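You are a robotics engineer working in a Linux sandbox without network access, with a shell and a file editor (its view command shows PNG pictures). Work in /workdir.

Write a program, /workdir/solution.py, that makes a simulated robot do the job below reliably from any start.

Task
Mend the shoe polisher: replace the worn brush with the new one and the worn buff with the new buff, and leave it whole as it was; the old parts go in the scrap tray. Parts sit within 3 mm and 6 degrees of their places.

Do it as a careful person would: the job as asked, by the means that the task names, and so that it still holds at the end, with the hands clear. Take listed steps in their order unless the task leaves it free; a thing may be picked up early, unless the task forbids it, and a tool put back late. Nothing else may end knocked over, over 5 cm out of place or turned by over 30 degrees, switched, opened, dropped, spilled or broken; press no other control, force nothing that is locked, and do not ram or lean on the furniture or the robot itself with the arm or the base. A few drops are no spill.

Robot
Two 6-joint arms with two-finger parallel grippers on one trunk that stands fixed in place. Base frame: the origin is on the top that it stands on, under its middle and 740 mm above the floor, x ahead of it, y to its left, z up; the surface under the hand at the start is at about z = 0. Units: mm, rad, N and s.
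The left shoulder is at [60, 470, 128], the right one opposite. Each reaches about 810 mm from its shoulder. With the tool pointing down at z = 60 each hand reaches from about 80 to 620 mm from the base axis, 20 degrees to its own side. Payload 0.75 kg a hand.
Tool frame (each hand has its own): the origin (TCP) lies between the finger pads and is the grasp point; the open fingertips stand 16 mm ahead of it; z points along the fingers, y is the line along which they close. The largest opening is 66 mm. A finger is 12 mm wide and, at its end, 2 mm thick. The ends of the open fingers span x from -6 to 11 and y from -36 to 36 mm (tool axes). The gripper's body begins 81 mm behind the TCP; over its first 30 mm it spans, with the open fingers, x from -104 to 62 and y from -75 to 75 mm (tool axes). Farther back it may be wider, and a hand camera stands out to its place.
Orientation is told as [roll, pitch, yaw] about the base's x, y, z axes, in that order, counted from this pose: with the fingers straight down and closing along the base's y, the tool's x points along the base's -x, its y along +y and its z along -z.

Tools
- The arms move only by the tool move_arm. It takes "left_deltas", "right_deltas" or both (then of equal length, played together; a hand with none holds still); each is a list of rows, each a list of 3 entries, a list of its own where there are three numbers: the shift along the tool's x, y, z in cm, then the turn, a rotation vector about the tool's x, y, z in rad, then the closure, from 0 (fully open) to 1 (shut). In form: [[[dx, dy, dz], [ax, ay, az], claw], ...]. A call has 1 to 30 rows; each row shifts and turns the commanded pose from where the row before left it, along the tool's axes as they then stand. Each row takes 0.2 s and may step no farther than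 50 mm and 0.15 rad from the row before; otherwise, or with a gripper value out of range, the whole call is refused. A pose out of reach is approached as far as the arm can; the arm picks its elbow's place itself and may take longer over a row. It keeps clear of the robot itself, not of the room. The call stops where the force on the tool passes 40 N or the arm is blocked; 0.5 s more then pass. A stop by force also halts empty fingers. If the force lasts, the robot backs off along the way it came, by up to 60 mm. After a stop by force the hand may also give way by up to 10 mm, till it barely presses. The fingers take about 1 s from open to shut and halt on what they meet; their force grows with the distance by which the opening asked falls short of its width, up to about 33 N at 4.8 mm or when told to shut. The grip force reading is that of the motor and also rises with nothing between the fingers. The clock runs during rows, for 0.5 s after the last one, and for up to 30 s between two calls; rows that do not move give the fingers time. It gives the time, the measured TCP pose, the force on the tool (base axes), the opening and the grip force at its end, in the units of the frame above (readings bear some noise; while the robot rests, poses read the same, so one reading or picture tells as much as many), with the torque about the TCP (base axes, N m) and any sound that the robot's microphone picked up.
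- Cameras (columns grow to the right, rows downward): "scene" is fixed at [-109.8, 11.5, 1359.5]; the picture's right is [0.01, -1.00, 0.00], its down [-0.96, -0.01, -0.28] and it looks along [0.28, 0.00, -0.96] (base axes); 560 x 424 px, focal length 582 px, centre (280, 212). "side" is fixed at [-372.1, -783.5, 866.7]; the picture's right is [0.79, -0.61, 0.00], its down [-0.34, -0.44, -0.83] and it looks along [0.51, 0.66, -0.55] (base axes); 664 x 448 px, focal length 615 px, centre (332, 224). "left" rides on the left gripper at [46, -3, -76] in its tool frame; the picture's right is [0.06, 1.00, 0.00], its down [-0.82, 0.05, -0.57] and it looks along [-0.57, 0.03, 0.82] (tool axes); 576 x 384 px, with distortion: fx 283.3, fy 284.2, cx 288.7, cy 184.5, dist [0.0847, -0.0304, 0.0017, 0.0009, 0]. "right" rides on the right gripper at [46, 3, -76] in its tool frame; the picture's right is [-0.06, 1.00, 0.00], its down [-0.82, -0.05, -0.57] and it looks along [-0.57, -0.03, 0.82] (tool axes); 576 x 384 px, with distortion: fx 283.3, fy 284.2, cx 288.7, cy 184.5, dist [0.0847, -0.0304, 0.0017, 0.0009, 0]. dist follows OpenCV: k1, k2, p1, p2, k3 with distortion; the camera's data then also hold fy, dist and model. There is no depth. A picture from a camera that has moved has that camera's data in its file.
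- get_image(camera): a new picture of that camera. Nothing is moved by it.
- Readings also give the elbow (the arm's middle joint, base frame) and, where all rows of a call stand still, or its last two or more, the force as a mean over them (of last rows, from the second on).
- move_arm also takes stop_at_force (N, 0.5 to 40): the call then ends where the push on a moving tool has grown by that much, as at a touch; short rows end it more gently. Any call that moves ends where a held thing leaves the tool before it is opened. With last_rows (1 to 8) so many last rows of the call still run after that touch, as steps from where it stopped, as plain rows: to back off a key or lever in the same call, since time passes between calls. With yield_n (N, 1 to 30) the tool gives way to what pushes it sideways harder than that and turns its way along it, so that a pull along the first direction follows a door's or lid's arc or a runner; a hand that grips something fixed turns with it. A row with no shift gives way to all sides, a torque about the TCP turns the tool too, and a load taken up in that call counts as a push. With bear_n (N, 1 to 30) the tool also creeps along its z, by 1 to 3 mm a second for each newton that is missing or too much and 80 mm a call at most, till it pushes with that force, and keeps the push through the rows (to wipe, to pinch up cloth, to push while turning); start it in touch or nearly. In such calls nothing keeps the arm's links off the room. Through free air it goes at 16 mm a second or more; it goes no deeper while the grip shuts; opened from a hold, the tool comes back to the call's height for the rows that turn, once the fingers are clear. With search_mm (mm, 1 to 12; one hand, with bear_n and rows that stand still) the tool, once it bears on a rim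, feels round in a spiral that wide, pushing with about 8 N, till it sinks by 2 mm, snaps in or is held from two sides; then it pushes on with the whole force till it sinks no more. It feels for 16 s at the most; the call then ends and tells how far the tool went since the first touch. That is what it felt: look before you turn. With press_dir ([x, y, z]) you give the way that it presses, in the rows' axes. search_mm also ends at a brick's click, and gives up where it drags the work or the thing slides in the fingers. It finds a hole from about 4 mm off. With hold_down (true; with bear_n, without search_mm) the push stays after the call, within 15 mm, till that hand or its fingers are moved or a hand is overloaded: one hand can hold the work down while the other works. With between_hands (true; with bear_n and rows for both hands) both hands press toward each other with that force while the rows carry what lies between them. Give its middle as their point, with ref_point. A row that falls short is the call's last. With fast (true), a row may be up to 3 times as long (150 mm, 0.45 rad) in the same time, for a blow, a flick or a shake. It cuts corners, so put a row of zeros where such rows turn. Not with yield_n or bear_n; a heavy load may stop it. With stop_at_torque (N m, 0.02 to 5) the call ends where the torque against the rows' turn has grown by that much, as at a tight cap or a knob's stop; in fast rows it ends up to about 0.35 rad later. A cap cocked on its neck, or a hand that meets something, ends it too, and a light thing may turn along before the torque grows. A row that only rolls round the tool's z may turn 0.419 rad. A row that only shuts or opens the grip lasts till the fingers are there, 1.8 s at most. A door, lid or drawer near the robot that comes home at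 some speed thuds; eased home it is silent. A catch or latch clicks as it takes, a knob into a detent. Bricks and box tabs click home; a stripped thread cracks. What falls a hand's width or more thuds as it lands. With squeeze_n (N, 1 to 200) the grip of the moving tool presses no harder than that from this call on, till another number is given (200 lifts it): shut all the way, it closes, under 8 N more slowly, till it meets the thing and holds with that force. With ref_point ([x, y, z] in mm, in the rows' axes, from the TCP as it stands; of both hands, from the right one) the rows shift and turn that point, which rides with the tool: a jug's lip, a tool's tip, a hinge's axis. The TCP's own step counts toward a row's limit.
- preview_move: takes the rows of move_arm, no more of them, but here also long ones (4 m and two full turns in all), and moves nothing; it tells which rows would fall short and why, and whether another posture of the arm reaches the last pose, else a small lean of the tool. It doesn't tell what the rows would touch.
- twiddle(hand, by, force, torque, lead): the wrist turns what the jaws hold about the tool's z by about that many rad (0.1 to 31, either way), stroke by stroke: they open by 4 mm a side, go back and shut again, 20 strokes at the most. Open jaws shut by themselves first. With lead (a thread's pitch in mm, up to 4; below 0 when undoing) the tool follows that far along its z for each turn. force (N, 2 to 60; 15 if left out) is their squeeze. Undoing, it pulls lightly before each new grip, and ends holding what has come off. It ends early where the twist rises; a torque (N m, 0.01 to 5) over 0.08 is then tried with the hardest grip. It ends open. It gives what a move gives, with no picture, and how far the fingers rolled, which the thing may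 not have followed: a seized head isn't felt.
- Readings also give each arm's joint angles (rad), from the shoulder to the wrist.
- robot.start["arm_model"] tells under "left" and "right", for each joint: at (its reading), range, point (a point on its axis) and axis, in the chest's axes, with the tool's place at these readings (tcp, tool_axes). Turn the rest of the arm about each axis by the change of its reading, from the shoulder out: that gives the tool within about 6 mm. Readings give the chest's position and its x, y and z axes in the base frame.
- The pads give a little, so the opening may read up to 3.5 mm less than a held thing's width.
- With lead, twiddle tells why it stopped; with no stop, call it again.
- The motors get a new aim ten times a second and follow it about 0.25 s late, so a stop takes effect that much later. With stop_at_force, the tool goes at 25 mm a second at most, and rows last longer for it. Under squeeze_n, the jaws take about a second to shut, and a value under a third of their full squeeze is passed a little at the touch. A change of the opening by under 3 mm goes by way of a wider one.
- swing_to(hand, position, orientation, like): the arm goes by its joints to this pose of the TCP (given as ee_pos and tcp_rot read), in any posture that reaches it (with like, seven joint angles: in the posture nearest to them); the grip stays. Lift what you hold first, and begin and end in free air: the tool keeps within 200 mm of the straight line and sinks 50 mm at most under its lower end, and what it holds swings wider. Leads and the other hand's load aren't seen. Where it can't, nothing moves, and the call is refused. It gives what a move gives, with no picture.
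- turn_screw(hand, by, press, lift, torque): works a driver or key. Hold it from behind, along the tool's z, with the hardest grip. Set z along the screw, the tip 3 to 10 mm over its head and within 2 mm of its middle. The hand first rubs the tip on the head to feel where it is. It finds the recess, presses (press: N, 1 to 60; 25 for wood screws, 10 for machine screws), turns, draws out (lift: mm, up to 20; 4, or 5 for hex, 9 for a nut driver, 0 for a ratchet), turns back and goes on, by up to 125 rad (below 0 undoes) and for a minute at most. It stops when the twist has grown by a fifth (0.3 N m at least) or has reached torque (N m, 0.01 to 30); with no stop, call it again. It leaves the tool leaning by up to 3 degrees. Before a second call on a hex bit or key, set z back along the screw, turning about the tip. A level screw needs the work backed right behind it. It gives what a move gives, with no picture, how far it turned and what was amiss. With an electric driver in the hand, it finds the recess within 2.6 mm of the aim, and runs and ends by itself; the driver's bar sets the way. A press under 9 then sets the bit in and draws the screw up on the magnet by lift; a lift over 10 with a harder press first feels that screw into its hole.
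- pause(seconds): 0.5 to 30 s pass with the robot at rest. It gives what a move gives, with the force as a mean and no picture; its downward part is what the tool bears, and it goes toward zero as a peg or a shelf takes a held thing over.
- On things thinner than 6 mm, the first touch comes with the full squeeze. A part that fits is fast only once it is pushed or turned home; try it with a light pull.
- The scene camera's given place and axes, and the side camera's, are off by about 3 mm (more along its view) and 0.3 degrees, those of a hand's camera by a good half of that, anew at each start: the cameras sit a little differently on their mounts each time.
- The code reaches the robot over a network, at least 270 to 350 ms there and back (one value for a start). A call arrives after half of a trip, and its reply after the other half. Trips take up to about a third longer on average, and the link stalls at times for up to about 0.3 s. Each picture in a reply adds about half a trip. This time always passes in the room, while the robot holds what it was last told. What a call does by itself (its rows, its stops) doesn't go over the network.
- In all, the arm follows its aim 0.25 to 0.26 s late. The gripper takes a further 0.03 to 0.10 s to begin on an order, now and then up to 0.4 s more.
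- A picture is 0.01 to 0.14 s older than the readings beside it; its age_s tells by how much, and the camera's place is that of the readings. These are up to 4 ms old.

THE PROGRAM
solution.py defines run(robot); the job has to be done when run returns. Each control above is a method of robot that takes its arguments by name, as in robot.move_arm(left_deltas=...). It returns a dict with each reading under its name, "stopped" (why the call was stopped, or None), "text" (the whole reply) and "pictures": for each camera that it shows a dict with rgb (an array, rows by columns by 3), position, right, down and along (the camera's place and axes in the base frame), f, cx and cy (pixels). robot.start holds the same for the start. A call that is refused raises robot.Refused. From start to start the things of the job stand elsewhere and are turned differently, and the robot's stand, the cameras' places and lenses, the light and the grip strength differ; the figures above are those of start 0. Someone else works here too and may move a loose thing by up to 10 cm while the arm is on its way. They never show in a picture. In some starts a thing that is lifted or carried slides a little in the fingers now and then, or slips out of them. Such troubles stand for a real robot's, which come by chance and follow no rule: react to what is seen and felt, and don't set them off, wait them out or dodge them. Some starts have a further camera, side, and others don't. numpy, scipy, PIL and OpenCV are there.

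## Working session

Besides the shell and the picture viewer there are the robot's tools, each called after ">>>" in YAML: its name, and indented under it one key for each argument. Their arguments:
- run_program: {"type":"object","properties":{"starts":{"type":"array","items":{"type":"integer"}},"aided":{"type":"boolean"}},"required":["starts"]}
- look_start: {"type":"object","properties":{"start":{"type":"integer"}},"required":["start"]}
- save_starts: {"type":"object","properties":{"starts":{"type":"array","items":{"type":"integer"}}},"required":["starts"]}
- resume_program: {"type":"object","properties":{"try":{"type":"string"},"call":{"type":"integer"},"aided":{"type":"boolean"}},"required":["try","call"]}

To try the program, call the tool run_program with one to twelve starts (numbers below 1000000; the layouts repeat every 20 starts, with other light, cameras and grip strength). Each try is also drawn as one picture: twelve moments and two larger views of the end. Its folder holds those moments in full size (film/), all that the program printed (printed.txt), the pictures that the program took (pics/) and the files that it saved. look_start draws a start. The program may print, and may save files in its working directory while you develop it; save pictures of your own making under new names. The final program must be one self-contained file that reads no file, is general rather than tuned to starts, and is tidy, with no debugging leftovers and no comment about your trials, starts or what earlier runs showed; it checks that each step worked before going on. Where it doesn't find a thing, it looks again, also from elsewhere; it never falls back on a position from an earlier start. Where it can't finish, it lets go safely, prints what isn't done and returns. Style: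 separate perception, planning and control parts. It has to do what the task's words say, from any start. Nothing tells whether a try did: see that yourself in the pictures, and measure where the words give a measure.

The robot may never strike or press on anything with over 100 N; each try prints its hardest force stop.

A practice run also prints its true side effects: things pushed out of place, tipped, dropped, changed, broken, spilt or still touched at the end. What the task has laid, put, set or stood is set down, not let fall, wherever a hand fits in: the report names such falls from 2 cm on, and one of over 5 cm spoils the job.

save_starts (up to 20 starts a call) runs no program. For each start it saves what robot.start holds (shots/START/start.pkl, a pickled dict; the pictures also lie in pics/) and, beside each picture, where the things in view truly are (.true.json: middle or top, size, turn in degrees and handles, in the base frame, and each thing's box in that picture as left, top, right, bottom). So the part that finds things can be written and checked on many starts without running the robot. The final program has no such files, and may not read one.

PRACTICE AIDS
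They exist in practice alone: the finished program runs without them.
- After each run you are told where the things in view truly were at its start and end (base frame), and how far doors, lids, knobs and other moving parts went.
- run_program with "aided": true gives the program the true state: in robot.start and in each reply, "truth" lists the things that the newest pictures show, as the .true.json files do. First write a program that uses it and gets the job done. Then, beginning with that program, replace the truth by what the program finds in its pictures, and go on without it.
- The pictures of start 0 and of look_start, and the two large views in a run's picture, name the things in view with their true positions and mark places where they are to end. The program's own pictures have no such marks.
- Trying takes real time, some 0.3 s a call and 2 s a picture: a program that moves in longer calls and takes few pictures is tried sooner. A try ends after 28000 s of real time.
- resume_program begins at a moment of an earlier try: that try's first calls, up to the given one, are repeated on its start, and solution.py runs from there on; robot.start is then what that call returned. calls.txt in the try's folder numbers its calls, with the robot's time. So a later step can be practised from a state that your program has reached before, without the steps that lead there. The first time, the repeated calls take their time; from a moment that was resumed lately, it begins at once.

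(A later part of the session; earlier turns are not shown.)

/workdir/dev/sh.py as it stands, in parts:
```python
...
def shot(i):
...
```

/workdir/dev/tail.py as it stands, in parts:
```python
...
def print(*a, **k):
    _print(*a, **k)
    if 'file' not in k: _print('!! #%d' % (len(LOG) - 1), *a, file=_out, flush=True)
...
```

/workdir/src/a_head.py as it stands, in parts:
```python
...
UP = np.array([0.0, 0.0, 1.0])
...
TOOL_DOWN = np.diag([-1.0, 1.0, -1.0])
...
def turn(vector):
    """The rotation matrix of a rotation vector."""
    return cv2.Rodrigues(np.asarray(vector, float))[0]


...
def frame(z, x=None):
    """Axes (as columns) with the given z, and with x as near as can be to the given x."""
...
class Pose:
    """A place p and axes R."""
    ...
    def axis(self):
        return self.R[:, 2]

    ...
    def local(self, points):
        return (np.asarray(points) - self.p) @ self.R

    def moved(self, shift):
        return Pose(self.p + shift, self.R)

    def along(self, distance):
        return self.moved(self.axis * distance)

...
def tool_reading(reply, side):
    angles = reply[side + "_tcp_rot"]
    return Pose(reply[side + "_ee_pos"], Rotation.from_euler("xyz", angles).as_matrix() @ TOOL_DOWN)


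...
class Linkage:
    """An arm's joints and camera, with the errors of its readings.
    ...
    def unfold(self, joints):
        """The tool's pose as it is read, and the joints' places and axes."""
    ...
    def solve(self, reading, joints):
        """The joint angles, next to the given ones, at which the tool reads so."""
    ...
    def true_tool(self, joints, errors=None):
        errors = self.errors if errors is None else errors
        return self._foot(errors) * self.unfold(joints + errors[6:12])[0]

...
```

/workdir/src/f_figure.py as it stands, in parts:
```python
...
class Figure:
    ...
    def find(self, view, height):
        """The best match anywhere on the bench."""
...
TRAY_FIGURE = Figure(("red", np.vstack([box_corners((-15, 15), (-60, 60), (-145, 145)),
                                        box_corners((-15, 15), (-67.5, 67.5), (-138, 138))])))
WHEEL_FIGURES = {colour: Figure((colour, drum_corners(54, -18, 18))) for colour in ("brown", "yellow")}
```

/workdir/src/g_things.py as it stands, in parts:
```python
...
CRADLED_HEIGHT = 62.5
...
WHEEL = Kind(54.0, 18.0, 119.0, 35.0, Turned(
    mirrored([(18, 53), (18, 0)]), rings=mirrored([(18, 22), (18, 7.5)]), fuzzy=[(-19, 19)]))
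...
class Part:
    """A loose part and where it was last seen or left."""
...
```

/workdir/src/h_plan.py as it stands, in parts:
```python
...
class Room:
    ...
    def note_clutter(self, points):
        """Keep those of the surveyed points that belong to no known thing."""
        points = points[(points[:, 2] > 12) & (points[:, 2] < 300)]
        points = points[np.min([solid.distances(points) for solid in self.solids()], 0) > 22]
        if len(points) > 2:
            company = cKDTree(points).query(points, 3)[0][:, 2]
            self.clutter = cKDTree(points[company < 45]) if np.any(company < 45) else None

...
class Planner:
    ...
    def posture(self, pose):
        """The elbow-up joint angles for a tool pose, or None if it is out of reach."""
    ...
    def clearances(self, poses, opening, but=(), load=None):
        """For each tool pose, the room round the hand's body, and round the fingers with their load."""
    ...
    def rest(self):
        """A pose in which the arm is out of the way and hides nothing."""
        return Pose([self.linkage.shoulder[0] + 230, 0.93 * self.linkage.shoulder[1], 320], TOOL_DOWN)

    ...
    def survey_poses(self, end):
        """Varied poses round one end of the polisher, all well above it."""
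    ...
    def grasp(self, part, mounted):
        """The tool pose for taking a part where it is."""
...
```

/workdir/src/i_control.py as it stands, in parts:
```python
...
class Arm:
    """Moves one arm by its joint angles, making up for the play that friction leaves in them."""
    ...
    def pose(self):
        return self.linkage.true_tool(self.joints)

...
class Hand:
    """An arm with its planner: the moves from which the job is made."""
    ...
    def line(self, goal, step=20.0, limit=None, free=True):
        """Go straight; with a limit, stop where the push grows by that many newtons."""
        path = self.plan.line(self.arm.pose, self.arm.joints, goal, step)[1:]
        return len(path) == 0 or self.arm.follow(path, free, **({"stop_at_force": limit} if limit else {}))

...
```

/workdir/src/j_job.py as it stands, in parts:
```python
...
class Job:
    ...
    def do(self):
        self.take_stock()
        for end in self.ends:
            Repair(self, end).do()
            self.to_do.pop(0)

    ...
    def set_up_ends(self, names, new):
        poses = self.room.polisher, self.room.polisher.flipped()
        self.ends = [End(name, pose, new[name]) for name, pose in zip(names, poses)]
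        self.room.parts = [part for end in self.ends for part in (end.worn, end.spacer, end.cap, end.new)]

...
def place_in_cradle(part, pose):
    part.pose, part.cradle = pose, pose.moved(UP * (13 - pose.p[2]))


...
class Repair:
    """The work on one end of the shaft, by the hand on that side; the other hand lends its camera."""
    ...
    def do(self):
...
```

```bash
cd /workdir && cat src/j_job.py; cat dev/vt.py dev/sh.py dev/mont.py
```

```text
# =============================================================================
# The job
# =============================================================================
SURE = 0.42
"""The least score of an outline that counts as a sighting."""


class Job:
    def __init__(self, robot):
        self.robot = robot
        left, right = Arm(robot, "left"), Arm(robot, "right")
        self.room = Room([left.linkage.shoulder, right.linkage.shoulder])
        self.hands = [Hand(self.room, left, right), Hand(self.room, right, left)]
        self.stands = {name: Stand(picture) for name, picture in robot.start["pictures"].items()
                       if name in ("scene", "side")}
        self.overview, self.ends = None, []
        self.to_do = ["replacing the brush", "replacing the buff"]

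    def do(self):
        self.take_stock()
        for end in self.ends:
            Repair(self, end).do()
            self.to_do.pop(0)

    def look_from(self, name):
        return View(self.robot.get_image(camera=name)["pictures"][name], self.stands[name])

    def rest(self, hand):
        hand.travel(hand.plan.rest())

    def lookouts(self):
        """Fresh pictures of the bench: from the fixed cameras first, then from the hands."""
        for name in self.stands:
            yield self.look_from(name)
        for hand in self.hands:
            side = np.sign(hand.arm.linkage.shoulder[1])
            for x, y in itertools.product((230, 390), (60, 270)):
                pose = hand.plan.viewpoint(np.array([x, y * side, 0.0]), 430, 1.25)
                if pose is not None:
                    hand.travel(pose)
                    yield hand.arm.look()
            self.rest(hand)

    def find_figure(self, figure, height, name):
        for view in itertools.chain([self.overview], self.lookouts()):
            fit = figure.find(view, height)
            if fit.score > 0.4:
                return fit.pose
        raise Failure(f"the {name} is nowhere to be seen")

    def take_stock(self):
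        """Find the things of the job, and calibrate the arms."""
        room = self.room
        for hand in self.hands:
            self.rest(hand)
        self.overview = self.look_from("scene")
        room.polisher = self.find_figure(POLISHER_FIGURE, AXIS_HEIGHT, "polisher")
        if room.polisher.axis[1] < 0:
            room.polisher = room.polisher.flipped()
        room.tray = self.find_figure(TRAY_FIGURE, TRAY_HALF[0], "scrap tray")
        new = {name: Part("new " + name, WHEEL, None, WHEEL_FIGURES[colour])
               for name, colour in (("brush", "brown"), ("buff", "yellow"))}
        for part in new.values():
            place_in_cradle(part, self.find_figure(part.figure, CRADLED_HEIGHT, part.name))
        self.set_up_ends(["brush", "buff"], new)

        survey = Survey()
        survey.add(self.overview)
        for shift in (0, 40):
            for hand, end in zip(self.hands, self.ends):
                if survey.support.get(hand.arm.linkage, 0) < 6:
                    self.tour(hand, end.pose.moved(AHEAD * shift), survey)
            survey.adjust()
        fit = find_polisher(survey.views[1:], room.polisher)
        if fit.score < SURE or min(survey.support.get(hand.arm.linkage, 0) for hand in self.hands) < 4:
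            raise Failure("the polisher cannot be located well enough")
        room.polisher = fit.pose
        room.tray = TRAY_FIGURE.match([self.overview], room.tray, 20, 0.1).pose
        for part in new.values():
            place_in_cradle(part, part.figure.match([self.overview], part.pose, 20, 0.2).pose)
        left, right = (rim_lightness(survey.views, fit.pose.along(side * WHEEL.seat)) for side in (1, -1))
        self.set_up_ends(["brush", "buff"] if left >= right else ["buff", "brush"], new)
        self.ends.sort(key=lambda end: end.name != "brush")
        room.note_clutter(survey.points)

    def set_up_ends(self, names, new):
        poses = self.room.polisher, self.room.polisher.flipped()
        self.ends = [End(name, pose, new[name]) for name, pose in zip(names, poses)]
        self.room.parts = [part for end in self.ends for part in (end.worn, end.spacer, end.cap, end.new)]

    def tour(self, hand, end, survey):
        for pose in hand.plan.survey_poses(end):
            hand.travel(pose)
            survey.add(hand.arm.look())
        self.rest(hand)

    def keep_up(self):
        """See whether someone has moved the tray or a new wheel."""
        view = self.look_from("scene")
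        self.room.tray = followed(view, TRAY_FIGURE, self.room.tray)
        for end in self.ends:
            if end.new.cradle is not None and abs(end.new.pose.p[2] - CRADLED_HEIGHT) < 3:
                place_in_cradle(end.new, followed(view, end.new.figure, end.new.pose))
        return view

    def stand_clear(self):
        """Put down whatever is still held, and take both hands away."""
        for hand in self.hands:
            try:
                if hand.arm.held is not None:
                    self.put_down(hand)
                self.rest(hand)
            except Mishap as mishap:
                print(f"The {hand.arm.side} hand is not clear: {mishap}.")

    def is_bare(self, points):
        """Whether the table was seen to be free at these points."""
        view = self.overview
        seen = view.sample(view.coloured("table").astype(np.float32), view.project(points * [1, 1, 0])[None])
        return bool(view.shows(points).all() and seen.mean() > 0.8)

    def put_down(self, hand):
        """Set the held part down on a free spot of the table."""
        arm, part = hand.arm, hand.arm.held
        side = np.sign(arm.linkage.shoulder[1]) * self.room.polisher.axis
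        near = self.room.polisher.p + 150 * side - 110 * AHEAD
        tool = hand.plan.parking(near, self.is_bare) or hand.plan.parking(near, lambda points: True)
        if tool is None:
            raise Mishap(f"there is no room to put the {part.name} down")
        hand.travel(tool.moved(UP * 25))
        hand.set_down(tool)
        hand.let_go()
        if part.kind is not WHEEL:
            part.pose = Pose(part.pose.p * [1, 1, 0] + UP * part.kind.half, np.eye(3))
        hand.line(arm.pose.along(-STANDOFF).moved(UP * 10))


def place_in_cradle(part, pose):
    part.pose, part.cradle = pose, pose.moved(UP * (13 - pose.p[2]))


def followed(view, figure, pose):
    """A thing's pose, changed only if the picture clearly shows it somewhere else."""
    evidence, area = figure.cover([view], pose, np.zeros((1, 3)))
    fit = figure.match([view], pose, 120, 0.6)
    return fit.pose if fit.score > max(evidence[0] / area + 0.06, 0.25) else pose


class Repair:
    """The work on one end of the shaft, by the hand on that side; the other hand lends its camera."""

    def __init__(self, job, end):
        self.job, self.room, self.end = job, job.room, end
        self.hand, self.helper = job.hands if end.pose.axis[1] > 0 else job.hands[::-1]
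        self.arm, self.plan = self.hand.arm, self.hand.plan

    def do(self):
        end = self.end
        self.job.rest(self.helper)
        for step, part in ((self.make_way, end.new), (self.park, end.cap), (self.park, end.spacer),
                           (self.make_way, end.new), (self.scrap, end.worn),
                           (self.mount, end.new), (self.mount, end.spacer), (self.mount, end.cap)):
            self.persist(step, part)
        self.job.rest(self.hand)

    def persist(self, step, part):
        for _ in range(6):
            try:
                return step(part)
            except Mishap as mishap:
                print(f"Trying again: {mishap}.")
        raise Failure(f"the {part.name} could not be handled")

    # -- finding ------------------------------------------------------------------------------
    def sight(self, part, view):
        """The part's pose, if the view shows it at or next to where it is thought to be."""
        screens = self.room.screens([part])
        if self.end.carries(part):
            fit = find_on_shaft([view], self.end, part, screens)
        elif part.figure is not None:
            fit = part.figure.match([view], part.pose, 14, 0.2)
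        else:
            fit = find_resting([view], part.kind, [part.pose], 14, screens)
        return fit.pose if fit.score > SURE else None

    def seek(self, part):
        """Look for a part that is not where it was thought to be."""
        raise Failure(f"the {part.name} is nowhere to be seen")

    def check_hold(self):
        """See how the held part sits in the fingers."""
        arm, part = self.arm, self.arm.held
        view = (self.helper.arm if part.kind is WHEEL else arm).look()
        fit = find_in_hand(view, part.kind, part.pose, self.room.screens([part]))
        if fit.score > SURE:
            part.pose = regular(fit.pose, arm.pose)
            arm.hold = arm.pose.inverse() * part.pose
        return fit.score > SURE

    # -- taking -------------------------------------------------------------------------------
    def take_hold(self, part):
        """Find the part and shut the fingers on it."""
        hand, arm = self.hand, self.arm
        if arm.held is part:
            return
        arm.grip(66)
        for _ in range(3):
            planned, tool = part.pose, self.plan.grasp(part, self.end.carries(part))
            hand.travel(tool and tool.along(-STANDOFF))
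            if part is self.end.worn and self.end.carries(part):
                break
            pose = self.sight(part, arm.look())
            if pose is None:
                self.seek(part)
                continue
            shift, part.pose = np.linalg.norm(pose.p - part.pose.p), pose
            if shift < 10:
                break
        else:
            raise Mishap(f"the {part.name} keeps out of sight")
        tool = self.plan.grasp_like(part, planned, tool)
        arm.grip(opening_for(part.kind))
        hand.settle(tool.along(-STANDOFF), 1.5)
        hand.close_on(part, tool)

    def fetch(self, part):
        """Take the part and draw it off the shaft, or lift it from where it rests."""
        hand, end = self.hand, self.end
        self.take_hold(part)
        if end.carries(part):
            for more in (0, 8):
                out = PIN_TIP + 7 + part.kind.half - end.place_of(part.pose)
                if out > 3:
                    hand.line(self.arm.pose.moved(end.pose.axis * (out + more)), 5, limit=30, free=False)
            if end.carries(part):
                raise Mishap(f"the {part.name} does not come off")
        elif part.pose.p[2] < 75:
            hand.line(self.arm.pose.moved(UP * (30 if part.kind is WHEEL else 20)), 8, free=False)

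    # -- steps --------------------------------------------------------------------------------
    def make_way(self, part):
        """Slide the new wheel aside in its cradle if it stands in the way of the parts that come off."""
        self.job.keep_up()
        if not np.any(self.plan.way_making(self.end)):
            return
        self.take_hold(part)
        shift = self.plan.way_making(self.end)
        if shift is not None and np.any(shift):
            self.hand.line(self.arm.pose.moved(shift + 3 * unit(shift)), 4, limit=20, free=False)
        self.hand.let_go()
        place_in_cradle(part, Pose(part.pose.p, frame(level(part.pose.axis))))
        self.hand.withdraw()

    def park(self, part):
        self.fetch(part)
        self.check_hold()
        self.job.put_down(self.hand)
        pose = self.sight(part, self.arm.look())
        if pose is None:
            self.seek(part)
        else:
            part.pose = pose

    def scrap(self, part):
        """Lay the worn wheel flat in the tray."""
        hand, arm = self.hand, self.arm
        self.fetch(part)
        plan = self.plan.scrapping()
        if plan is None:
            raise Mishap("there is no room in the tray")
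        tool, away, lying = plan
        hand.travel(tool.moved(UP * 45))
        hand.set_down(tool)
        hand.let_go(66)
        part.pose = lying
        hand.line(arm.pose.moved(away * 38), 6, free=False)
        hand.line(arm.pose.along(-25).moved(UP * 30))
        hand.travel(self.plan.viewpoint(lying.p, 230, 1.15))
        pose = self.sight(part, arm.look())
        if pose is None:
            self.seek(part)
        else:
            part.pose = pose
        if not self.room.in_tray(part.pose.p, 25):
            raise Mishap(f"the {part.name} is not in the tray")

    def mount(self, part):
        """Slide the part onto the shaft and push it home."""
        hand, arm, end, kind = self.hand, self.arm, self.end, part.kind
        if kind is WHEEL:
            self.job.keep_up()
            watch = end.pose.along(PIN_TIP + 14).p
            self.helper.travel(self.helper.plan.viewpoint(watch, 375, 0.61, -end.pose.axis - 0.25 * AHEAD))
        self.fetch(part)
        plan = self.plan.mounting(end)
        if plan is None:
            self.job.put_down(hand)
            raise Mishap(f"the {part.name} is badly held")
        arm.hold, seat = plan
        before = seat.along(PIN_TIP + (14 if kind is WHEEL else 8) + kind.half - kind.seat)
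        hand.travel(before * arm.hold.inverse())
        for aside in PROBES:
            self.check_hold()
            offset = seat.R @ np.append(aside, 0)
            hand.settle(before.moved(offset) * arm.hold.inverse(), 0.6)
            if self.push_home(part, seat.moved(offset)):
                break
            hand.line(before * arm.hold.inverse(), 5, free=False)
        else:
            raise Mishap(f"the {part.name} does not go onto the shaft")
        hand.let_go()
        part.pose = end.pose.along(end.place_of(part.pose))
        hand.withdraw()
        if kind is WHEEL:
            self.job.rest(self.helper)
        else:
            pose = self.sight(part, arm.look())
            if pose is None or end.place_of(pose) > kind.seat + (1.5 if kind is CAP else 5):
                raise Mishap(f"the {part.name} is not in its place")
            part.pose = pose

    def push_home(self, part, seat):
        hand, arm, kind = self.hand, self.arm, part.kind
        first = 4 if kind is CAP else -2
        hand.line(seat.along(first) * arm.hold.inverse(), 3, limit=12, free=False)
        short = self.end.place_of(part.pose) - kind.seat
        if kind is not CAP:
            return short < 3.5
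        if short > 9:
            return False
        for _ in range(3):
            hand.line(arm.pose.moved(-seat.axis * 8), 2, limit=30, free=False)
            if "snap" in arm.heard:
                return True
        return self.end.place_of(part.pose) - kind.seat < 1.5


PROBES = [(0, 0), (0, 0), (1.5, 0), (-1.5, 0), (0, 1.5), (0, -1.5)]


def run(robot):
    job = Job(robot)
    try:
        job.do()
    except (Failure, Mishap, robot.Refused) as trouble:
        print(f"Not done: {' and '.join(job.to_do)}, because {trouble}.")
    job.stand_clear()
import sys,pickle,glob,os,json,time
sys.path.insert(0,'/workdir/dev')
for f in sorted(glob.glob('/workdir/src/*.py')): exec(compile(open(f).read(),f,'exec'))
np.set_printoptions(precision=2,suppress=True,linewidth=200)
from PIL import Image,ImageDraw
def views(run,cams=('left','right'),car=None):
    L=pickle.load(open(f'/workdir/runs/{run}/log.pkl','rb')); out=[]; last=None; st=L[0][2]
    car=car or {**{n:Linkage(st,n) for n in('left','right')},**{n:Stand(st['pictures'][n]) for n in('scene','side') if n in st['pictures']}}
    for n,kw,r in L:
        if 'time' in r and 'left_ee_pos' in r: last=r
        if n=='get_image' and kw['camera'] in cams:
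            c=kw['camera']; p=r['pictures'][c]
            v=View(p,car[c],np.array(last[c+'_joint angles'])[car[c].moving],last[c+'_grip_width']) if c in('left','right') else View(p,car[c])
            v.reading=last; v.truth=r.get('truth'); v.cam=c; v.tag=r.get('tag',''); out.append(v)
    return out
def draw(view,items=(),crop=None,scale=1,text='',cover=False,gamma=1.0):
    a=255*(view.rgb/255)**gamma
    if cover: a[...,2]+=60*view.covered
    im=Image.fromarray(np.clip(a,0,255).astype('uint8'))
    if crop is None: crop=(0,0,im.width,im.height)
    im=im.crop(crop); im=im.resize((int(im.width*scale),int(im.height*scale)),Image.BICUBIC); d=ImageDraw.Draw(im)
    for k,px in enumerate(items):
        for u,v in px: 
            x,y=(u+.5-crop[0])*scale,(v+.5-crop[1])*scale; d.point((x,y),fill=[(0,255,255),(255,0,255),(255,255,0),(0,0,255)][k%4])
    d.text((2,2),text,fill=(255,255,255)); return im
def sheet(ims,cols,out='/workdir/v/a.png'):
    W=max(i.width for i in ims);H=max(i.height for i in ims); m=Image.new('RGB',(W*cols,H*((len(ims)+cols-1)//cols)))
    for k,i in enumerate(ims): m.paste(i,((k%cols)*W,(k//cols)*H))
    m.save(out)
exec(open('/workdir/dev/vt.py').read())
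def shot(i):
    st=pickle.load(open(f'/workdir/shots/{i}/start.pkl','rb')); T={}
    for c in('scene','side','left','right'):
        try: d=json.load(open(f'/workdir/shots/{i}/pics/000_{c}.true.json'))
        except: continue
        for t in (d if isinstance(d,list) else d['things']):
            if 'centre' in t: T[t['name']]=t
    T['c']=np.array(T['worn brush']['centre'])-[0,119,0] if 'worn brush' in T else np.array(T['worn buff']['centre'])+[0,119,0]
    V={}
    for c,p in st['pictures'].items():
        if c in('left','right'):
            k=Linkage(st,c); V[c]=View(p,k,k.zero,66)
        else: V[c]=View(p,Stand(p))
    return st,T,V
import sys
from PIL import Image, ImageDraw
def mont(files,out,cols=3,scale=1.0,crop=None):
    ims=[Image.open(f).convert('RGB') for f in files]
    if crop: ims=[i.crop(crop) for i in ims]
    ims=[i.resize((int(i.width*scale),int(i.height*scale)),Image.LANCZOS) for i in ims]
    W=max(i.width for i in ims);H=max(i.height for i in ims); cols=min(cols,len(ims)); rows=(len(ims)+cols-1)//cols
    m=Image.new('RGB',(W*cols,H*rows))
    for k,(i,f) in enumerate(zip(ims,files)):
        ImageDraw.Draw(i).text((2,2),f.split('/')[-1][:-4],fill=(255,255,0)); m.paste(i,((k%cols)*W,(k//cols)*H))
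    m.save(out)
if __name__=='__main__':
    mont(sys.argv[3:],'/workdir/v/a.png',int(sys.argv[1]),float(sys.argv[2]))
```

>>> run_program:
  starts: [0]
  aided: true

```text
start 0: the program ran to its end; ended at 187 s after 91 calls; force stops 0; side effects: none; picture: runs/013_start0/film.png
truly, at the start (base frame, mm): new brush middle [403.0, 326.0, 63.0], turned 5.0 degrees; shaft spacer middle [235.0, 170.0, 95.0], turned 90.0 degrees; new buff middle [274.0, -289.0, 63.0], turned 31.0 degrees; shaft spacer middle [235.0, -120.0, 95.0], turned -90.0 degrees; end cap middle [235.0, 190.0, 95.0], turned 90.0 degrees; end cap middle [235.0, -140.0, 95.0], turned 90.0 degrees; worn brush middle [235.0, 144.0, 95.0], turned 90.0 degrees; worn buff middle [235.0, -94.0, 95.0], turned -90.0 degrees; scrap tray top [405.0, 25.0, 4.0], turned -90.0 degrees; scrap tray middle [405.0, 25.0, 15.0], turned -90.0 degrees; wheel cradle middle [403.0, 326.0, 13.0], turned -85.0 degrees; wheel cradle middle [274.0, -289.0, 13.0], turned -59.0 degrees; leaflet middle [584.0, 25.0, 133.0], turned -90.0 degrees; shoe nozzle middle [301.0, 535.0, 43.0], turned -90.0 degrees; short air tube middle [410.0, 535.0, 45.0], turned -90.0 degrees
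truly, at the end (base frame, mm): new brush middle [403.0, 326.0, 63.0], turned 5.0 degrees; shaft spacer middle [-4.0, 252.0, 7.0], turned -134.0 degrees; new buff middle [274.0, -289.0, 63.0], turned 31.0 degrees; shaft spacer middle [235.0, -120.0, 95.0], turned -90.0 degrees; end cap middle [96.0, 175.0, 12.0], turned -180.0 degrees; end cap middle [235.0, -140.0, 95.0], turned 90.0 degrees; worn brush middle [235.0, 144.0, 95.0], turned 90.0 degrees; worn buff middle [235.0, -94.0, 95.0], turned -90.0 degrees; scrap tray top [405.0, 25.0, 4.0], turned -90.0 degrees; wheel cradle middle [274.0, -289.0, 13.0], turned -59.0 degrees; timer knob middle [195.0, 535.0, 9.0], turned -90.0 degrees; wheel cradle middle [403.0, 326.0, 13.0], turned -85.0 degrees; shoe nozzle middle [301.0, 535.0, 43.0], turned -90.0 degrees
Trying again: no free route.
Trying again: no free route.
Trying again: no free route.
Trying again: no free route.
Trying again: no free route.
Trying again: no free route.
Not done: replacing the brush and replacing the buff, because the worn brush could not be handled.
The left hand is not clear: no free route.
```

```bash
cd /workdir && cat runs/013_start0/trace.txt; ls runs/013_start0
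```

```text
    figure green #3 fit 0.88 L19224 P[231.1  19.9  95. ] a[ -1. 100.   0.] [10.2  0.6  0. ]
    figure green #3 fit 0.21 L22920 P[307.9 589.   95. ] a[  5. 100.   0.] [27.5 75.9  0. ]
    figure green #3 fit 0.21 L19846 P[587.8 169.3  95. ] a[98. 19.  0.] [-51.8   2.7   0. ]
    survey 457 [1, 9, 9] [ 0.  2.  1.  3. -0.  0.] [ -5.  -4.  -0.   7.  -6.  -7.  16.   8.  -9. -83.   5.  -3.   1.  -2.  -2.  -3.   2.   0.] [ 4. -0.  1.  1. -4. -3. -6.  7. -3. 35. 23. -3. -0. -0.  1.  0.  3. -0.]
    survey 457 [1, 9, 9] [ 0.  2.  1.  3. -0.  0.] [ -5.  -4.  -0.   7.  -6.  -7.  16.   8.  -9. -83.   5.  -3.   1.  -2.  -2.  -3.   2.   0.] [ 4. -0.  1.  1. -4. -3. -6.  7. -3. 35. 23. -3. -0. -0.  1.  0.  3. -0.]
    polisher #40 fit 0.64 L6190 P[233.   26.3  95.3] a[ -0. 100.  -0.] d[0.3 1.9 6.4] 0.3deg
    figure red #3 fit 0.98 L40068 P[405.7  26.6  15. ] a[  0. 100.   0.] [0.1 6.1 0. ]
    figure brown #3 fit 0.87 L5684 P[397.3 326.   62.5] a[ -8. 100.   0.] [1.  6.2 0. ]
    figure yellow #3 fit 0.86 L6758 P[ 272.5 -286.8   62.5] a[-53.  85.   0.] [0.1 5.8 0. ]
    rim 0.75
    rim 0.33
#42 make_way new brush
    way [0. 0. 0.]
#43 park brush cap
    shaft #46 fit 0.70 L412 P[231.4 190.2  94.8] a[ -1. 100.   1.] d[-0.2 -1.2 -0.4] 0.6deg
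      #49 l lim 15 F [1.0, 0.0, 1.5] w 47.9 
    closed #50 brush cap w 27.1 miss [0.5 1.  0.1] q [ 0.8 -0.2  2.4  0.7  0.7 -1.2]
      #51 l lim 30 F [2.0, -2.8, -0.1] w 27.1 ['heard: pop']
    hand #52 fit 0.75 L318 P[230.3 211.1  95.4] a[  0. 100.  -9.] d[-0.1 -1.2 -0.2] 5.6deg
      #57 l lim 8 F [0.3, -1.5, 2.9] w 27.1 
    set_down P[ 90.1 175.1  22.7] a[ 64.  -0. -77.] miss [ 1.1  0.9 -1.4] q [ 1.9  0.2  2.3 -0.7  1.1 -0.7]
    rest #61 fit 0.70 L366 P[ 93.2 177.3  11.9] a[ -2.   1. 100.] d[-4.5 -0.  -0.1] 1.0deg
#61 park brush spacer
    shaft #65 fit 0.84 L504 P[231.8 171.8  95.3] a[ -0. 100.   0.] d[ 0.2 -0.9  0.6] 0.3deg
      #71 l lim 15 F [1.0, 0.1, 2.5] w 62.0 
    closed #73 brush spacer w 40.9 miss [ 2.3  0.3 -0. ] q [ 0.8 -0.2  2.3  0.6  0.7 -1.1]
      #74 l lim 30 F [2.9, -3.6, -0.1] w 40.9 
    hand #75 fit 0.73 L533 P[230.3 206.9  96.6] a[ -1. 100.  -0.] d[ 1.  -1.   0.8] 0.5deg
      #80 l lim 8 F [-0.3, -0.7, 7.7] w 40.9 
    set_down P[ -8.5 251.7  24.6] a[ 45.  45. -77.] miss [ 0.1 -0.8  1.2] q [ 2.   0.3  2.1 -0.1  1.4 -0.2]
    rest #84 fit 0.76 L449 P[ -7.9 252.8   7.4] a[ -1.  -0. 100.] d[-0.7 -0.8  0.4] 0.5deg
#84 make_way new brush
    way [0. 0. 0.]
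#85 scrap worn brush
!! #86 Trying again: no free route.
#86 scrap worn brush
!! #87 Trying again: no free route.
#87 scrap worn brush
!! #88 Trying again: no free route.
#88 scrap worn brush
!! #89 Trying again: no free route.
#89 scrap worn brush
!! #90 Trying again: no free route.
#90 scrap worn brush
!! #91 Trying again: no free route.
!! #91 Not done: replacing the brush and replacing the buff, because the worn brush could not be handled.
!! #91 The left hand is not clear: no free route.
real 210
calls.txt
film
film.png
fits.pkl
log.pkl
pics
printed.txt
solution.py
trace.txt
```

View /workdir/runs/013_start0/film.png

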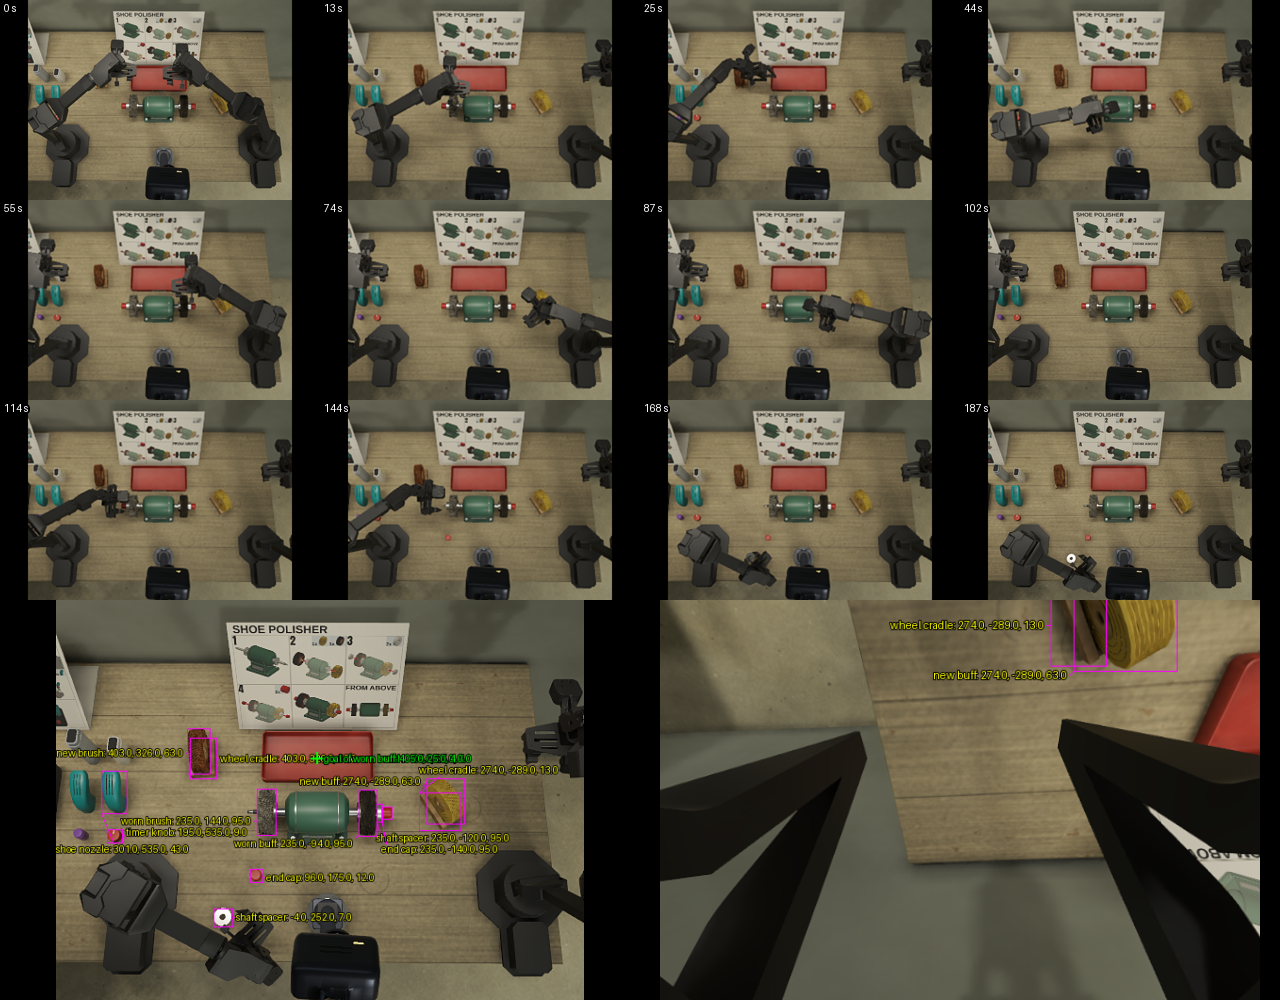

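```bash
cd /workdir && cat runs/013_start0/calls.txt | head -20; cat > dev/replay.py <<'EOF'
exec(open('/workdir/dev/vt.py').read())
class Stop(BaseException): pass
class Replay:
    Refused=type('Refused',(Exception,),{})
    def __init__(s,run,upto=None):
        s.L=pickle.load(open(f'/workdir/runs/{run}/log.pkl','rb')); s.start=s.L[0][2]; s.i=0; s.upto=upto or len(s.L)-1
    def __getattr__(s,n):
        def f(**kw):
            if s.i>=s.upto: raise Stop()
            s.i+=1; m,k,r=s.L[s.i]
            if m!=n: print('diverged at',s.i,m,n); raise Stop()
            return r
        return f
def replay(run,upto=None):
    r=Replay(run,upto); job=Job(r)
    try: job.do()
    except Stop: pass
    except (Failure,Mishap) as e: print('ended',e)
    return job,r
EOF
cat > dev/t1.py <<'EOF'
exec(open('/workdir/dev/replay.py').read())
t=time.time()
job,r=replay('013_start0',86); print(time.time()-t)
hand=job.hands[0]; plan=hand.plan; arm=hand.arm; room=job.room
print(arm.pose.p,arm.pose.axis,arm.joints)
print(plan.clearances([arm.pose],66))
print(None if room.clutter is None else room.clutter.data.round())
goal=plan.grasp(job.ends[0].worn,True).along(-45); print(goal.p,goal.axis,goal.R[:,0],plan.posture(goal))
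start=arm.pose; last=plan.posture(goal); low=min(start.p[2],goal.p[2])
for height in np.arange(low,331,50):
    rise = plan.line(start, arm.joints, start.moved(UP * max(height - start.p[2], 0)))
    fall = plan.line(goal, last, goal.moved(UP * max(height - goal.p[2], 0)))
    count = int(np.abs((fall[-1] - rise[-1]) * [18, 18, 14, 11, 11, 10]).max()) + 2
    path = np.vstack([rise[:-1], np.linspace(rise[-1], fall[-1], count), fall[-2::-1]])
    poses = [plan.linkage.true_tool(joints) for joints in path]
    print(height,np.array(plan.clearances(poses, 66)).round().astype(int))
EOF
python3 dev/t1.py
```

```text
1 3.3 s move_arm
2 7.6 s move_arm
3 7.9 s get_image
4 13.2 s move_arm
5 13.7 s get_image
6 16.5 s move_arm
7 16.9 s get_image
8 20.2 s move_arm
9 20.5 s get_image
10 24.9 s move_arm
11 25.3 s get_image
12 28.7 s move_arm
13 29.0 s get_image
14 31.6 s move_arm
15 31.9 s get_image
16 36.4 s move_arm
17 36.8 s get_image
18 39.1 s move_arm
19 39.5 s get_image
20 44.0 s move_arm
Trying again: no free route.
20.72428798675537
[-31.15 227.09  70.55] [ 0.46  0.45 -0.77] [ 2.04  0.24  1.96 -0.1   1.6  -0.23]
(array([40.94]), array([46.14]), array([55.61]))
[[ 578.  -14.  165.]
 [ 508.  -14.   43.]
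 [ 518.  -19.   60.]
 [ 577.   -6.  165.]
 [ 573.   -2.  156.]
 [ 574.  -20.  156.]
 [ 529.    6.   80.]
 [ 523.  -23.   69.]
 [ 514.  -27.   54.]
 [ 505.   17.   36.]
 [ 562.   20.  139.]
 [ 518.  -33.   61.]
 [ 552.  -36.  119.]
 [ 535.   39.   92.]
 [ 496.   42.   25.]
 [ 520.   53.   65.]
 [ 575.   52.  160.]
 [ 631.   52.  256.]
 [ 626.   52.  249.]
 [ 508.   57.   44.]
 [ 528.   56.   79.]
 [ 615.  -44.  229.]
 [ 578.   62.  166.]
 [ 582.   61.  172.]
 [ 635.   63.  263.]
 [ 524.  -56.   69.]
 [ 590.   75.  188.]
 [ 542.   86.  104.]
 [ 530.   87.   83.]
 [ 618.   86.  236.]
 [ 622.   87.  242.]
 [ 610.   88.  221.]
 [ 506.  107.   42.]
 [ 528.  111.   77.]
 [ 523.  111.   83.]
 [ 555.  106.  130.]
 [ 617.  102.  239.]
 [ 617.  102.  239.]
 [ 509.  -86.   47.]
 [ 526.  -86.   75.]
 [ 515.  120.   59.]
 [ 504.  129.   38.]
 [ 497.  126.   26.]
 [ 565.  -98.  131.]
 [ 612.  232.  229.]
 [ 617.  223.  235.]
 [ 588.  161.  179.]
 [ 547.  232.  118.]
 [ 539. -159.   90.]
 [ 527.  218.   78.]
 [ 527.  218.   78.]
 [ 522.  212.   71.]
 [ 576.  199.  162.]
 [ 528.  207.   80.]
 [ 585.  197.  177.]
 [ 525. -148.   73.]
 [ 500.  208.   34.]
 [ 576.  193.  162.]
 [ 606.  177.  212.]
 [ 546.  225.  109.]
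 [ 546.  225.  109.]
 [ 551.  220.  121.]
 [ 545.  218.  108.]
 [ 581.  134.  173.]
 [ 547.  109.  113.]
 [ 609.   83.  220.]
 [ 528.  193.   80.]
 [ 508.   61.   44.]
 [ 628.   78.  251.]
 [ 625.   38.  246.]
 [ 624.   28.  246.]
 [ 624.   20.  246.]
 [ 614.   16.  227.]
 [ 614.   16.  227.]
 [ 626.   16.  249.]
 [ 626.   16.  249.]
 [ 624.    9.  246.]
 [ 612.  -44.  224.]
 [ 603.  219.  211.]
 [ 603.  219.  211.]
 [ 548.  214.  112.]
 [ 525.  197.   70.]
 [ 524.  197.   71.]
 [ 544.  121.  107.]
 [ 580.  122.  171.]
 [ 583.  107.  175.]
 [ 583.  107.  175.]
 [ 533.   87.   88.]
 [ 538.   80.   96.]
 [ 615.   89.  229.]
 [ 543.   74.  101.]
 [ 586.   66.  179.]
 [ 591.   62.  188.]
 [ 586.   61.  179.]
 [ 569.   54.  149.]
 [ 592.   53.  190.]
 [ 500.   17.   29.]
 [ 627.   25.  249.]
 [ 528.   -5.   77.]
 [ 610.   -5.  220.]
 [ 571.   -7.  156.]
 [ 575.   -6.  162.]
 [ 579.    7.  167.]
 [ 510.    2.   47.]
 [ 510.    2.   47.]
 [ 564.   22.  142.]
 [ 510.   27.   50.]
 [ 579.   50.  168.]
 [ 604.   82.  207.]
 [ 510.  113.   49.]
 [ 515.  120.   58.]
 [ 566.  125.  139.]
 [ 584.  129.  177.]
 [ 541.  128.  101.]
 [ 572.  161.  156.]
 [ 510.  179.   49.]
 [ 555.  220.  128.]
 [ 513.   18.   53.]
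 [ 569.    7.  150.]
 [ 582.  103.  174.]
 [ 553.  119.  122.]
 [ 515.  141.   58.]
 [ 567.  151.  146.]
 [ 571.  154.  154.]
 [ 502.  149.   33.]
 [ 525.  209.   75.]
 [ 527.  214.   80.]
 [ 551.  220.  121.]
 [ 543.  222.  106.]
 [ 628.   20.  251.]
 [ 632.   28.  259.]
 [ 626.   34.  249.]
 [ 626.   34.  249.]
 [ 510.   47.   44.]
 [ 530.   54.   84.]
 [ 531.   58.   83.]
 [ 526.   61.   76.]
 [ 532.   66.   86.]
 [ 529.   68.   79.]
 [ 537.   84.   93.]
 [ 555.   98.  128.]
 [ 506.  107.   42.]
 [ 508.  115.   45.]
 [ 513.   18.   53.]
 [ 571.  161.  156.]
 [ 593.  -60.  192.]
 [ 574. -111.  159.]
 [ 591.  -58.  187.]
 [ 577.  -78.  163.]
 [ 552. -122.  117.]
 [ 552. -101.  119.]
 [ 552. -101.  119.]
 [ 524. -159.   70.]
 [ 551.  -88.  118.]
 [ 513. -137.   52.]
 [ 521. -108.   60.]
 [ 524.  -94.   70.]
 [ 520.  -82.   64.]
 [ 588.   66.  185.]
 [ 524.  -42.   71.]
 [ 567.   43.  145.]
 [ 514.  -56.   51.]
 [ 497.  -13.   30.]
 [ 508.  105.   48.]
 [ 507.  110.   39.]
 [ 506.   99.   40.]
 [ 553. -176.  118.]
 [ 574. -153.  156.]
 [ 571. -140.  151.]
 [ 514.  -27.   54.]
 [ 500.   17.   30.]
 [ 580.  -29.  167.]
 [ 513.  -82.   53.]
 [ 518.  -44.   60.]
 [ 570. -158.  153.]
 [ 512. -159.   53.]
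 [ 553. -109.  122.]
 [ 553.  -85.  122.]
 [ 514.  -71.   54.]
 [ 510.  -70.   47.]
 [ 510.  -70.   47.]
 [ 552.  -60.  120.]
 [ 517.  -50.   61.]
 [ 551.  -53.  121.]
 [ 520.   66.   66.]
 [ 515. -161.   58.]
 [ 522.  -61.   66.]
 [ 553. -160.  123.]
 [ 550. -112.  116.]
 [ 551.  -95.  122.]
 [ 590.  -49.  188.]]
[232.75 145.49 183.14] [ 0. -0. -1.] [-1. -0. -0.] [1.04 0.02 1.69 0.09 1.42 1.06]
70.55372327367297 [[ 41  13 -12 -26 -28 -42 -44 -49 -49 -27  -4  15  31  44  51  59  72  90 106 115]
 [ 46  46  48  52  58  62  63  61  49  41  41  47  39  28  19  13  10  11  16  23]
 [ 56  57  59  62  65  68  72  76  81  87  93  99 106 114 122 130 139 148 157 167]]
120.55372327367297 [[ 41  41  41  13 -11 -23 -26 -39 -40 -45 -44 -27  -3  18  34  46  54  60  73  90 109 115]
 [ 46  69  89  81  77  76  79  80  76  66  54  46  45  50  46  37  28  22  17  16  19  23]
 [ 56  81 106 105 104 104 105 106 107 109 112 114 118 121 126 130 136 141 147 153 160 167]]
170.55372327367297 [[ 41  41  41  41  41  14 -10 -22 -24 -37 -38 -43 -41 -27  -2  19  36  48  56  62  73  90 111 115]
 [ 46  69  89  89  89  81  78  77  80  82  79  69  57  49  48  53  56  46  38  30  24  21  21  23]
 [ 56  81 106 131 156 152 149 147 145 143 142 141 141 141 142 143 145 147 149 152 155 159 163 167]]
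220.55372327367297 [[ 41  41  41  41  41  41  41  14 -10 -22 -24 -37 -38 -43 -41 -27  -2  19  36  49  56  62  74  90 111 134 134 115]
 [ 46  69  89  89  89  89  89  81  77  77  80  83  79  69  57  50  48  53  64  76  69  64  59  57  56  57  40  23]
 [ 56  81 106 131 156 181 206 202 198 195 192 190 188 187 186 185 185 186 187 188 190 192 195 198 201 204 186 167]]
270.553723273673 [[ 41  41  41  41  41  41  41  41  41  14 -10 -23 -24 -37 -38 -43 -41 -26  -2  20  36  49  57  62  74  91 111 134 134 134 134 115]
 [ 46  69  89  89  89  89  89  89  89  81  77  77  80  82  79  69  57  50  49  54  65  76  84  95 107 105 104 106  85  64  43  23]
 [ 56  81 106 131 156 181 206 231 256 252 248 245 242 240 238 237 236 235 235 236 237 238 240 242 245 248 251 254 233 211 189 167]]
320.553723273673 [[ 41  41  41  41  41  41  41  41  41  41  41  13 -10 -23 -25 -37 -38 -43 -41 -26  -1  20  37  49  57  63  74  91 111 134 134 134 134 134 134 115]
 [ 46  69  89  89  89  89  89  89  89  89  89  81  77  77  80  82  79  69  57  50  49  54  65  77  85  96 110 128 148 156 133 111  88  66  44  23]
 [ 56  81 106 131 156 181 206 231 256 281 306 302 298 295 292 290 288 287 286 285 285 286 287 288 290 292 295 298 301 304 282 259 236 213 190 167]]
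```

```bash
cd /workdir && cat > dev/mock.py <<'EOF'
# kinematic mock: planning on all layouts with perfect perception
exec(open('/workdir/dev/sh.py').read())
class Mock:
    Refused=type('Refused',(Exception,),{})
    def __init__(s,st):
        s.start=st; s.k={n:Linkage(st,n) for n in('left','right')}; s.q={n:s.k[n].zero.copy() for n in s.k}; s.w={n:66. for n in s.k}
        s.cmd={n:s.k[n].unfold(s.q[n])[0] for n in s.k}; s.job=None; s.rows=0; s.calls=0; s.path=[]
    def move_arm(s,left_deltas=None,right_deltas=None,**kw):
        n='left' if left_deltas else 'right'; s.calls+=1
        for d,a,c in left_deltas or right_deltas:
            p=s.cmd[n]; s.cmd[n]=Pose(p.p+p.R@np.array(d)*10,p.R@turn(a)); s.q[n]=s.k[n].solve(s.cmd[n],s.q[n]); s.rows+=1
            s.path.append((n,s.q[n].copy()))
        w=66*(1-c)
        if c==1:
            part=min(s.job.room.parts,key=lambda t:np.linalg.norm(t.pose.p-s.cmd[n].p)-(0 if t is not s.job.hands[n=='right'].arm.held else 999)-(43 if t.kind is WHEEL else 0)+(99 if t.kind is WHEEL and abs(t.pose.local(s.cmd[n].p)[2])>10 else 0)); w=part.kind.width-1
        s.w[n]=w; r={'stopped':None,'heard':'snap'}
        for m in s.k:
            t=s.k[m].unfold(s.q[m])[0]; q=np.zeros(7); q[s.k[m].moving]=s.q[m]
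            r.update({m+'_ee_pos':t.p,m+'_tcp_rot':Rotation.from_matrix(t.R@TOOL_DOWN).as_euler('xyz'),m+'_joint angles':q,m+'_grip_width':s.w[m]})
        return r
Arm.look=lambda s:None
Job.keep_up=lambda s:None
Job.look_from=lambda s,n:s.overview
Repair.sight=lambda s,part,view:part.pose
Repair.check_hold=lambda s:True
Repair.watch_hold=lambda s:True
Arm._learn=lambda s,*a:None
def setup(i,edit=None):
    st,T,V=shot(i); r=Mock(st); job=Job(r); r.job=job; room=job.room
    for h in job.hands: h.arm.play*=0
    job.overview=V['scene']
    room.polisher=Pose(T['c'],frame([0,1,0]))
    room.tray=TRAY_FIGURE.find(V['scene'],15).pose
    new={n:Part('new '+n,WHEEL,None,WHEEL_FIGURES[c]) for n,c in(('brush','brown'),('buff','yellow'))}
    for p in new.values(): place_in_cradle(p,p.figure.find(V['scene'],CRADLED_HEIGHT).pose)
    if edit: edit(room,new)
    job.set_up_ends(['brush','buff'],new)
    c=T['c']; room.note_clutter(np.array([[c[0]+253+0.54*z,c[1]+y,z] for z in range(20,266,20) for y in range(-190,191,20)]))
    for h in job.hands: job.rest(h)
    job.is_bare=lambda pts: bool(np.all(pts[:,1]<c[1]+470) and np.all(pts[:,0]<c[0]+240))
    return job,r
notes=[]
_sd=Hand.set_down
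def sd(s,tool):
    notes.append('%s@%d,%d a%s q%s'%(s.arm.held.name.split()[-1][:3],tool.p[0],tool.p[1],(tool.axis[:2]*10).round().astype(int),s.plan.posture(tool)[3:].round(1))); return _sd(s,tool)
Hand.set_down=sd
if __name__=='__main__':
  for i in (map(int,sys.argv[1:]) if sys.argv[1:] else range(20)):
    t=time.time(); job,r=setup(i); notes.clear(); print('layout',i,job.room.polisher.p[:2],[e.new.pose.p[:2].round() for e in job.ends],'survey',[len(h.plan.survey_poses(e.pose)) for h,e in zip(job.hands,job.ends)])
    try:
        for e in job.ends: Repair(job,e).do()
    except (Failure,Mishap) as e: print('  FAILED',e)
    print('  ',r.calls,'calls',r.rows,'rows %.0fs'%(time.time()-t),' | '.join(notes),flush=True)
EOF
timeout 550 python3 dev/mock.py 0 1 2 3 4 5
```

```text
Traceback (most recent call last):
  File "/workdir/dev/mock.py", line 49, in <module>
    t=time.time(); job,r=setup(i); notes.clear(); print('layout',i,job.room.polisher.p[:2],[e.new.pose.p[:2].round() for e in job.ends],'survey',[len(h.plan.survey_poses(e.pose)) for h,e in zip(job.hands,job.ends)])
                         ~~~~~^^^
  File "/workdir/dev/mock.py", line 35, in setup
    for p in new.values(): place_in_cradle(p,p.figure.find(V['scene'],CRADLED_HEIGHT).pose)
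                           ~~~~~~~~~~~~~~~^^^^^^^^^^^^^^^^^^^^^^^^^^^^^^^^^^^^^^^^^^^^^^^^^
  File "/workdir/src/j_job.py", line 141, in place_in_cradle
    part.pose, part.cradle = pose, pose.moved(UP * (13 - pose.p[2]))
                                   ^^^^^^^^^^
AttributeError: 'NoneType' object has no attribute 'moved'
```

```bash
cd /workdir && python3 - <<'EOF'
exec(open('/workdir/dev/sh.py').read())
for i in range(20):
    st,T,V=shot(i)
    print(i,T['c'][:2],{k:(np.round(v['centre'][:2]).astype(int).tolist(),[v[x] for x in v if 'turn' in x or 'yaw' in x]) for k,v in T.items() if k in('new brush','new buff','scrap tray')}, 'side' in V)
print(T['scrap tray'])
EOF
```

```text
0 [235.  25.] {'new brush': ([403, 326], [5.0]), 'new buff': ([274, -289], [31.0]), 'scrap tray': ([405, 25], [-90.0])} True
1 [285.  25.] {'new brush': ([387, 355], [-18.0]), 'new buff': ([498, -277], [-14.0]), 'scrap tray': ([455, 25], [-90.0])} True
2 [235. -25.] {'new brush': ([349, 215], [-23.0]), 'new buff': ([355, -244], [-13.0]), 'scrap tray': ([405, -25], [-90.0])} True
3 [235. -75.] {'new brush': ([225, 252], [40.0]), 'new buff': ([315, -390], [37.0]), 'scrap tray': ([405, -75], [-90.0])} True
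4 [235.  25.] {'new brush': ([397, 231], [32.0]), 'new buff': ([287, -319], [7.0]), 'scrap tray': ([378, -55], [-99.0])} True
5 [235.  25.] {'new brush': ([279, 282], [-38.0]), 'new buff': ([286, -353], [-20.0]), 'scrap tray': ([405, 25], [-90.0])} True
6 [285. -25.] {'new brush': ([360, 342], [1.0]), 'new buff': ([425, -354], [29.0]), 'scrap tray': ([439, -125], [-86.0])} True
7 [285.  25.] {'new brush': ([316, 270], [-30.0]), 'new buff': ([338, -319], [21.0]), 'scrap tray': ([428, -59], [83.0])} True
8 [235.  25.] {'new brush': ([280, 312], [39.0]), 'new buff': ([401, -284], [-27.0]), 'scrap tray': ([405, 25], [-90.0])} True
9 [ 285. -125.] {'new brush': ([384, 216], [-26.0]), 'new buff': ([480, -425], [-22.0])} True
10 [ 285. -125.] {'new brush': ([324, 235], [-3.0]), 'new buff': ([351, -415], [34.0]), 'scrap tray': ([339, 28], [-19.0])} True
11 [185.  25.] {'new brush': ([191, 312], [-34.0]), 'new buff': ([215, -196], [-1.0]), 'scrap tray': ([329, 73], [82.0])} True
12 [ 285. -125.] {'new brush': ([468, 196], [-25.0]), 'new buff': ([332, -442], [25.0])} True
13 [235. -75.] {'new brush': ([262, 226], [19.0]), 'new buff': ([322, -363], [38.0]), 'scrap tray': ([405, -75], [-90.0])} True
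14 [285.  25.] {'new brush': ([398, 375], [-35.0]), 'new buff': ([323, -285], [-7.0]), 'scrap tray': ([425, 75], [97.0])} True
15 [285. -25.] {'new brush': ([363, 271], [-9.0]), 'new buff': ([279, -252], [15.0]), 'scrap tray': ([433, 54], [-83.0])} True
16 [285.  25.] {'new brush': ([398, 387], [23.0]), 'new buff': ([311, -206], [14.0]), 'scrap tray': ([455, 25], [-90.0])} True
17 [285. -25.] {'new brush': ([501, 280], [-36.0]), 'new buff': ([304, -309], [19.0]), 'scrap tray': ([455, -25], [-90.0])} True
18 [235. -75.] {'new brush': ([258, 146], [2.0]), 'new buff': ([295, -421], [-4.0]), 'scrap tray': ([405, -75], [-90.0])} True
19 [285. -75.] {'new brush': ([346, 264], [37.0]), 'new buff': ([307, -325], [23.0]), 'scrap tray': ([430, 10], [102.0])} True
{'name': 'scrap tray', 'centre': [430.0, 10.0, 15.0], 'size': [290.0, 135.0, 30.0], 'yaw': 102.0, 'tilt': 0, 'foot_top_z': [0.0, 30.0], 'box': [327, 75, 574, 216]}
```

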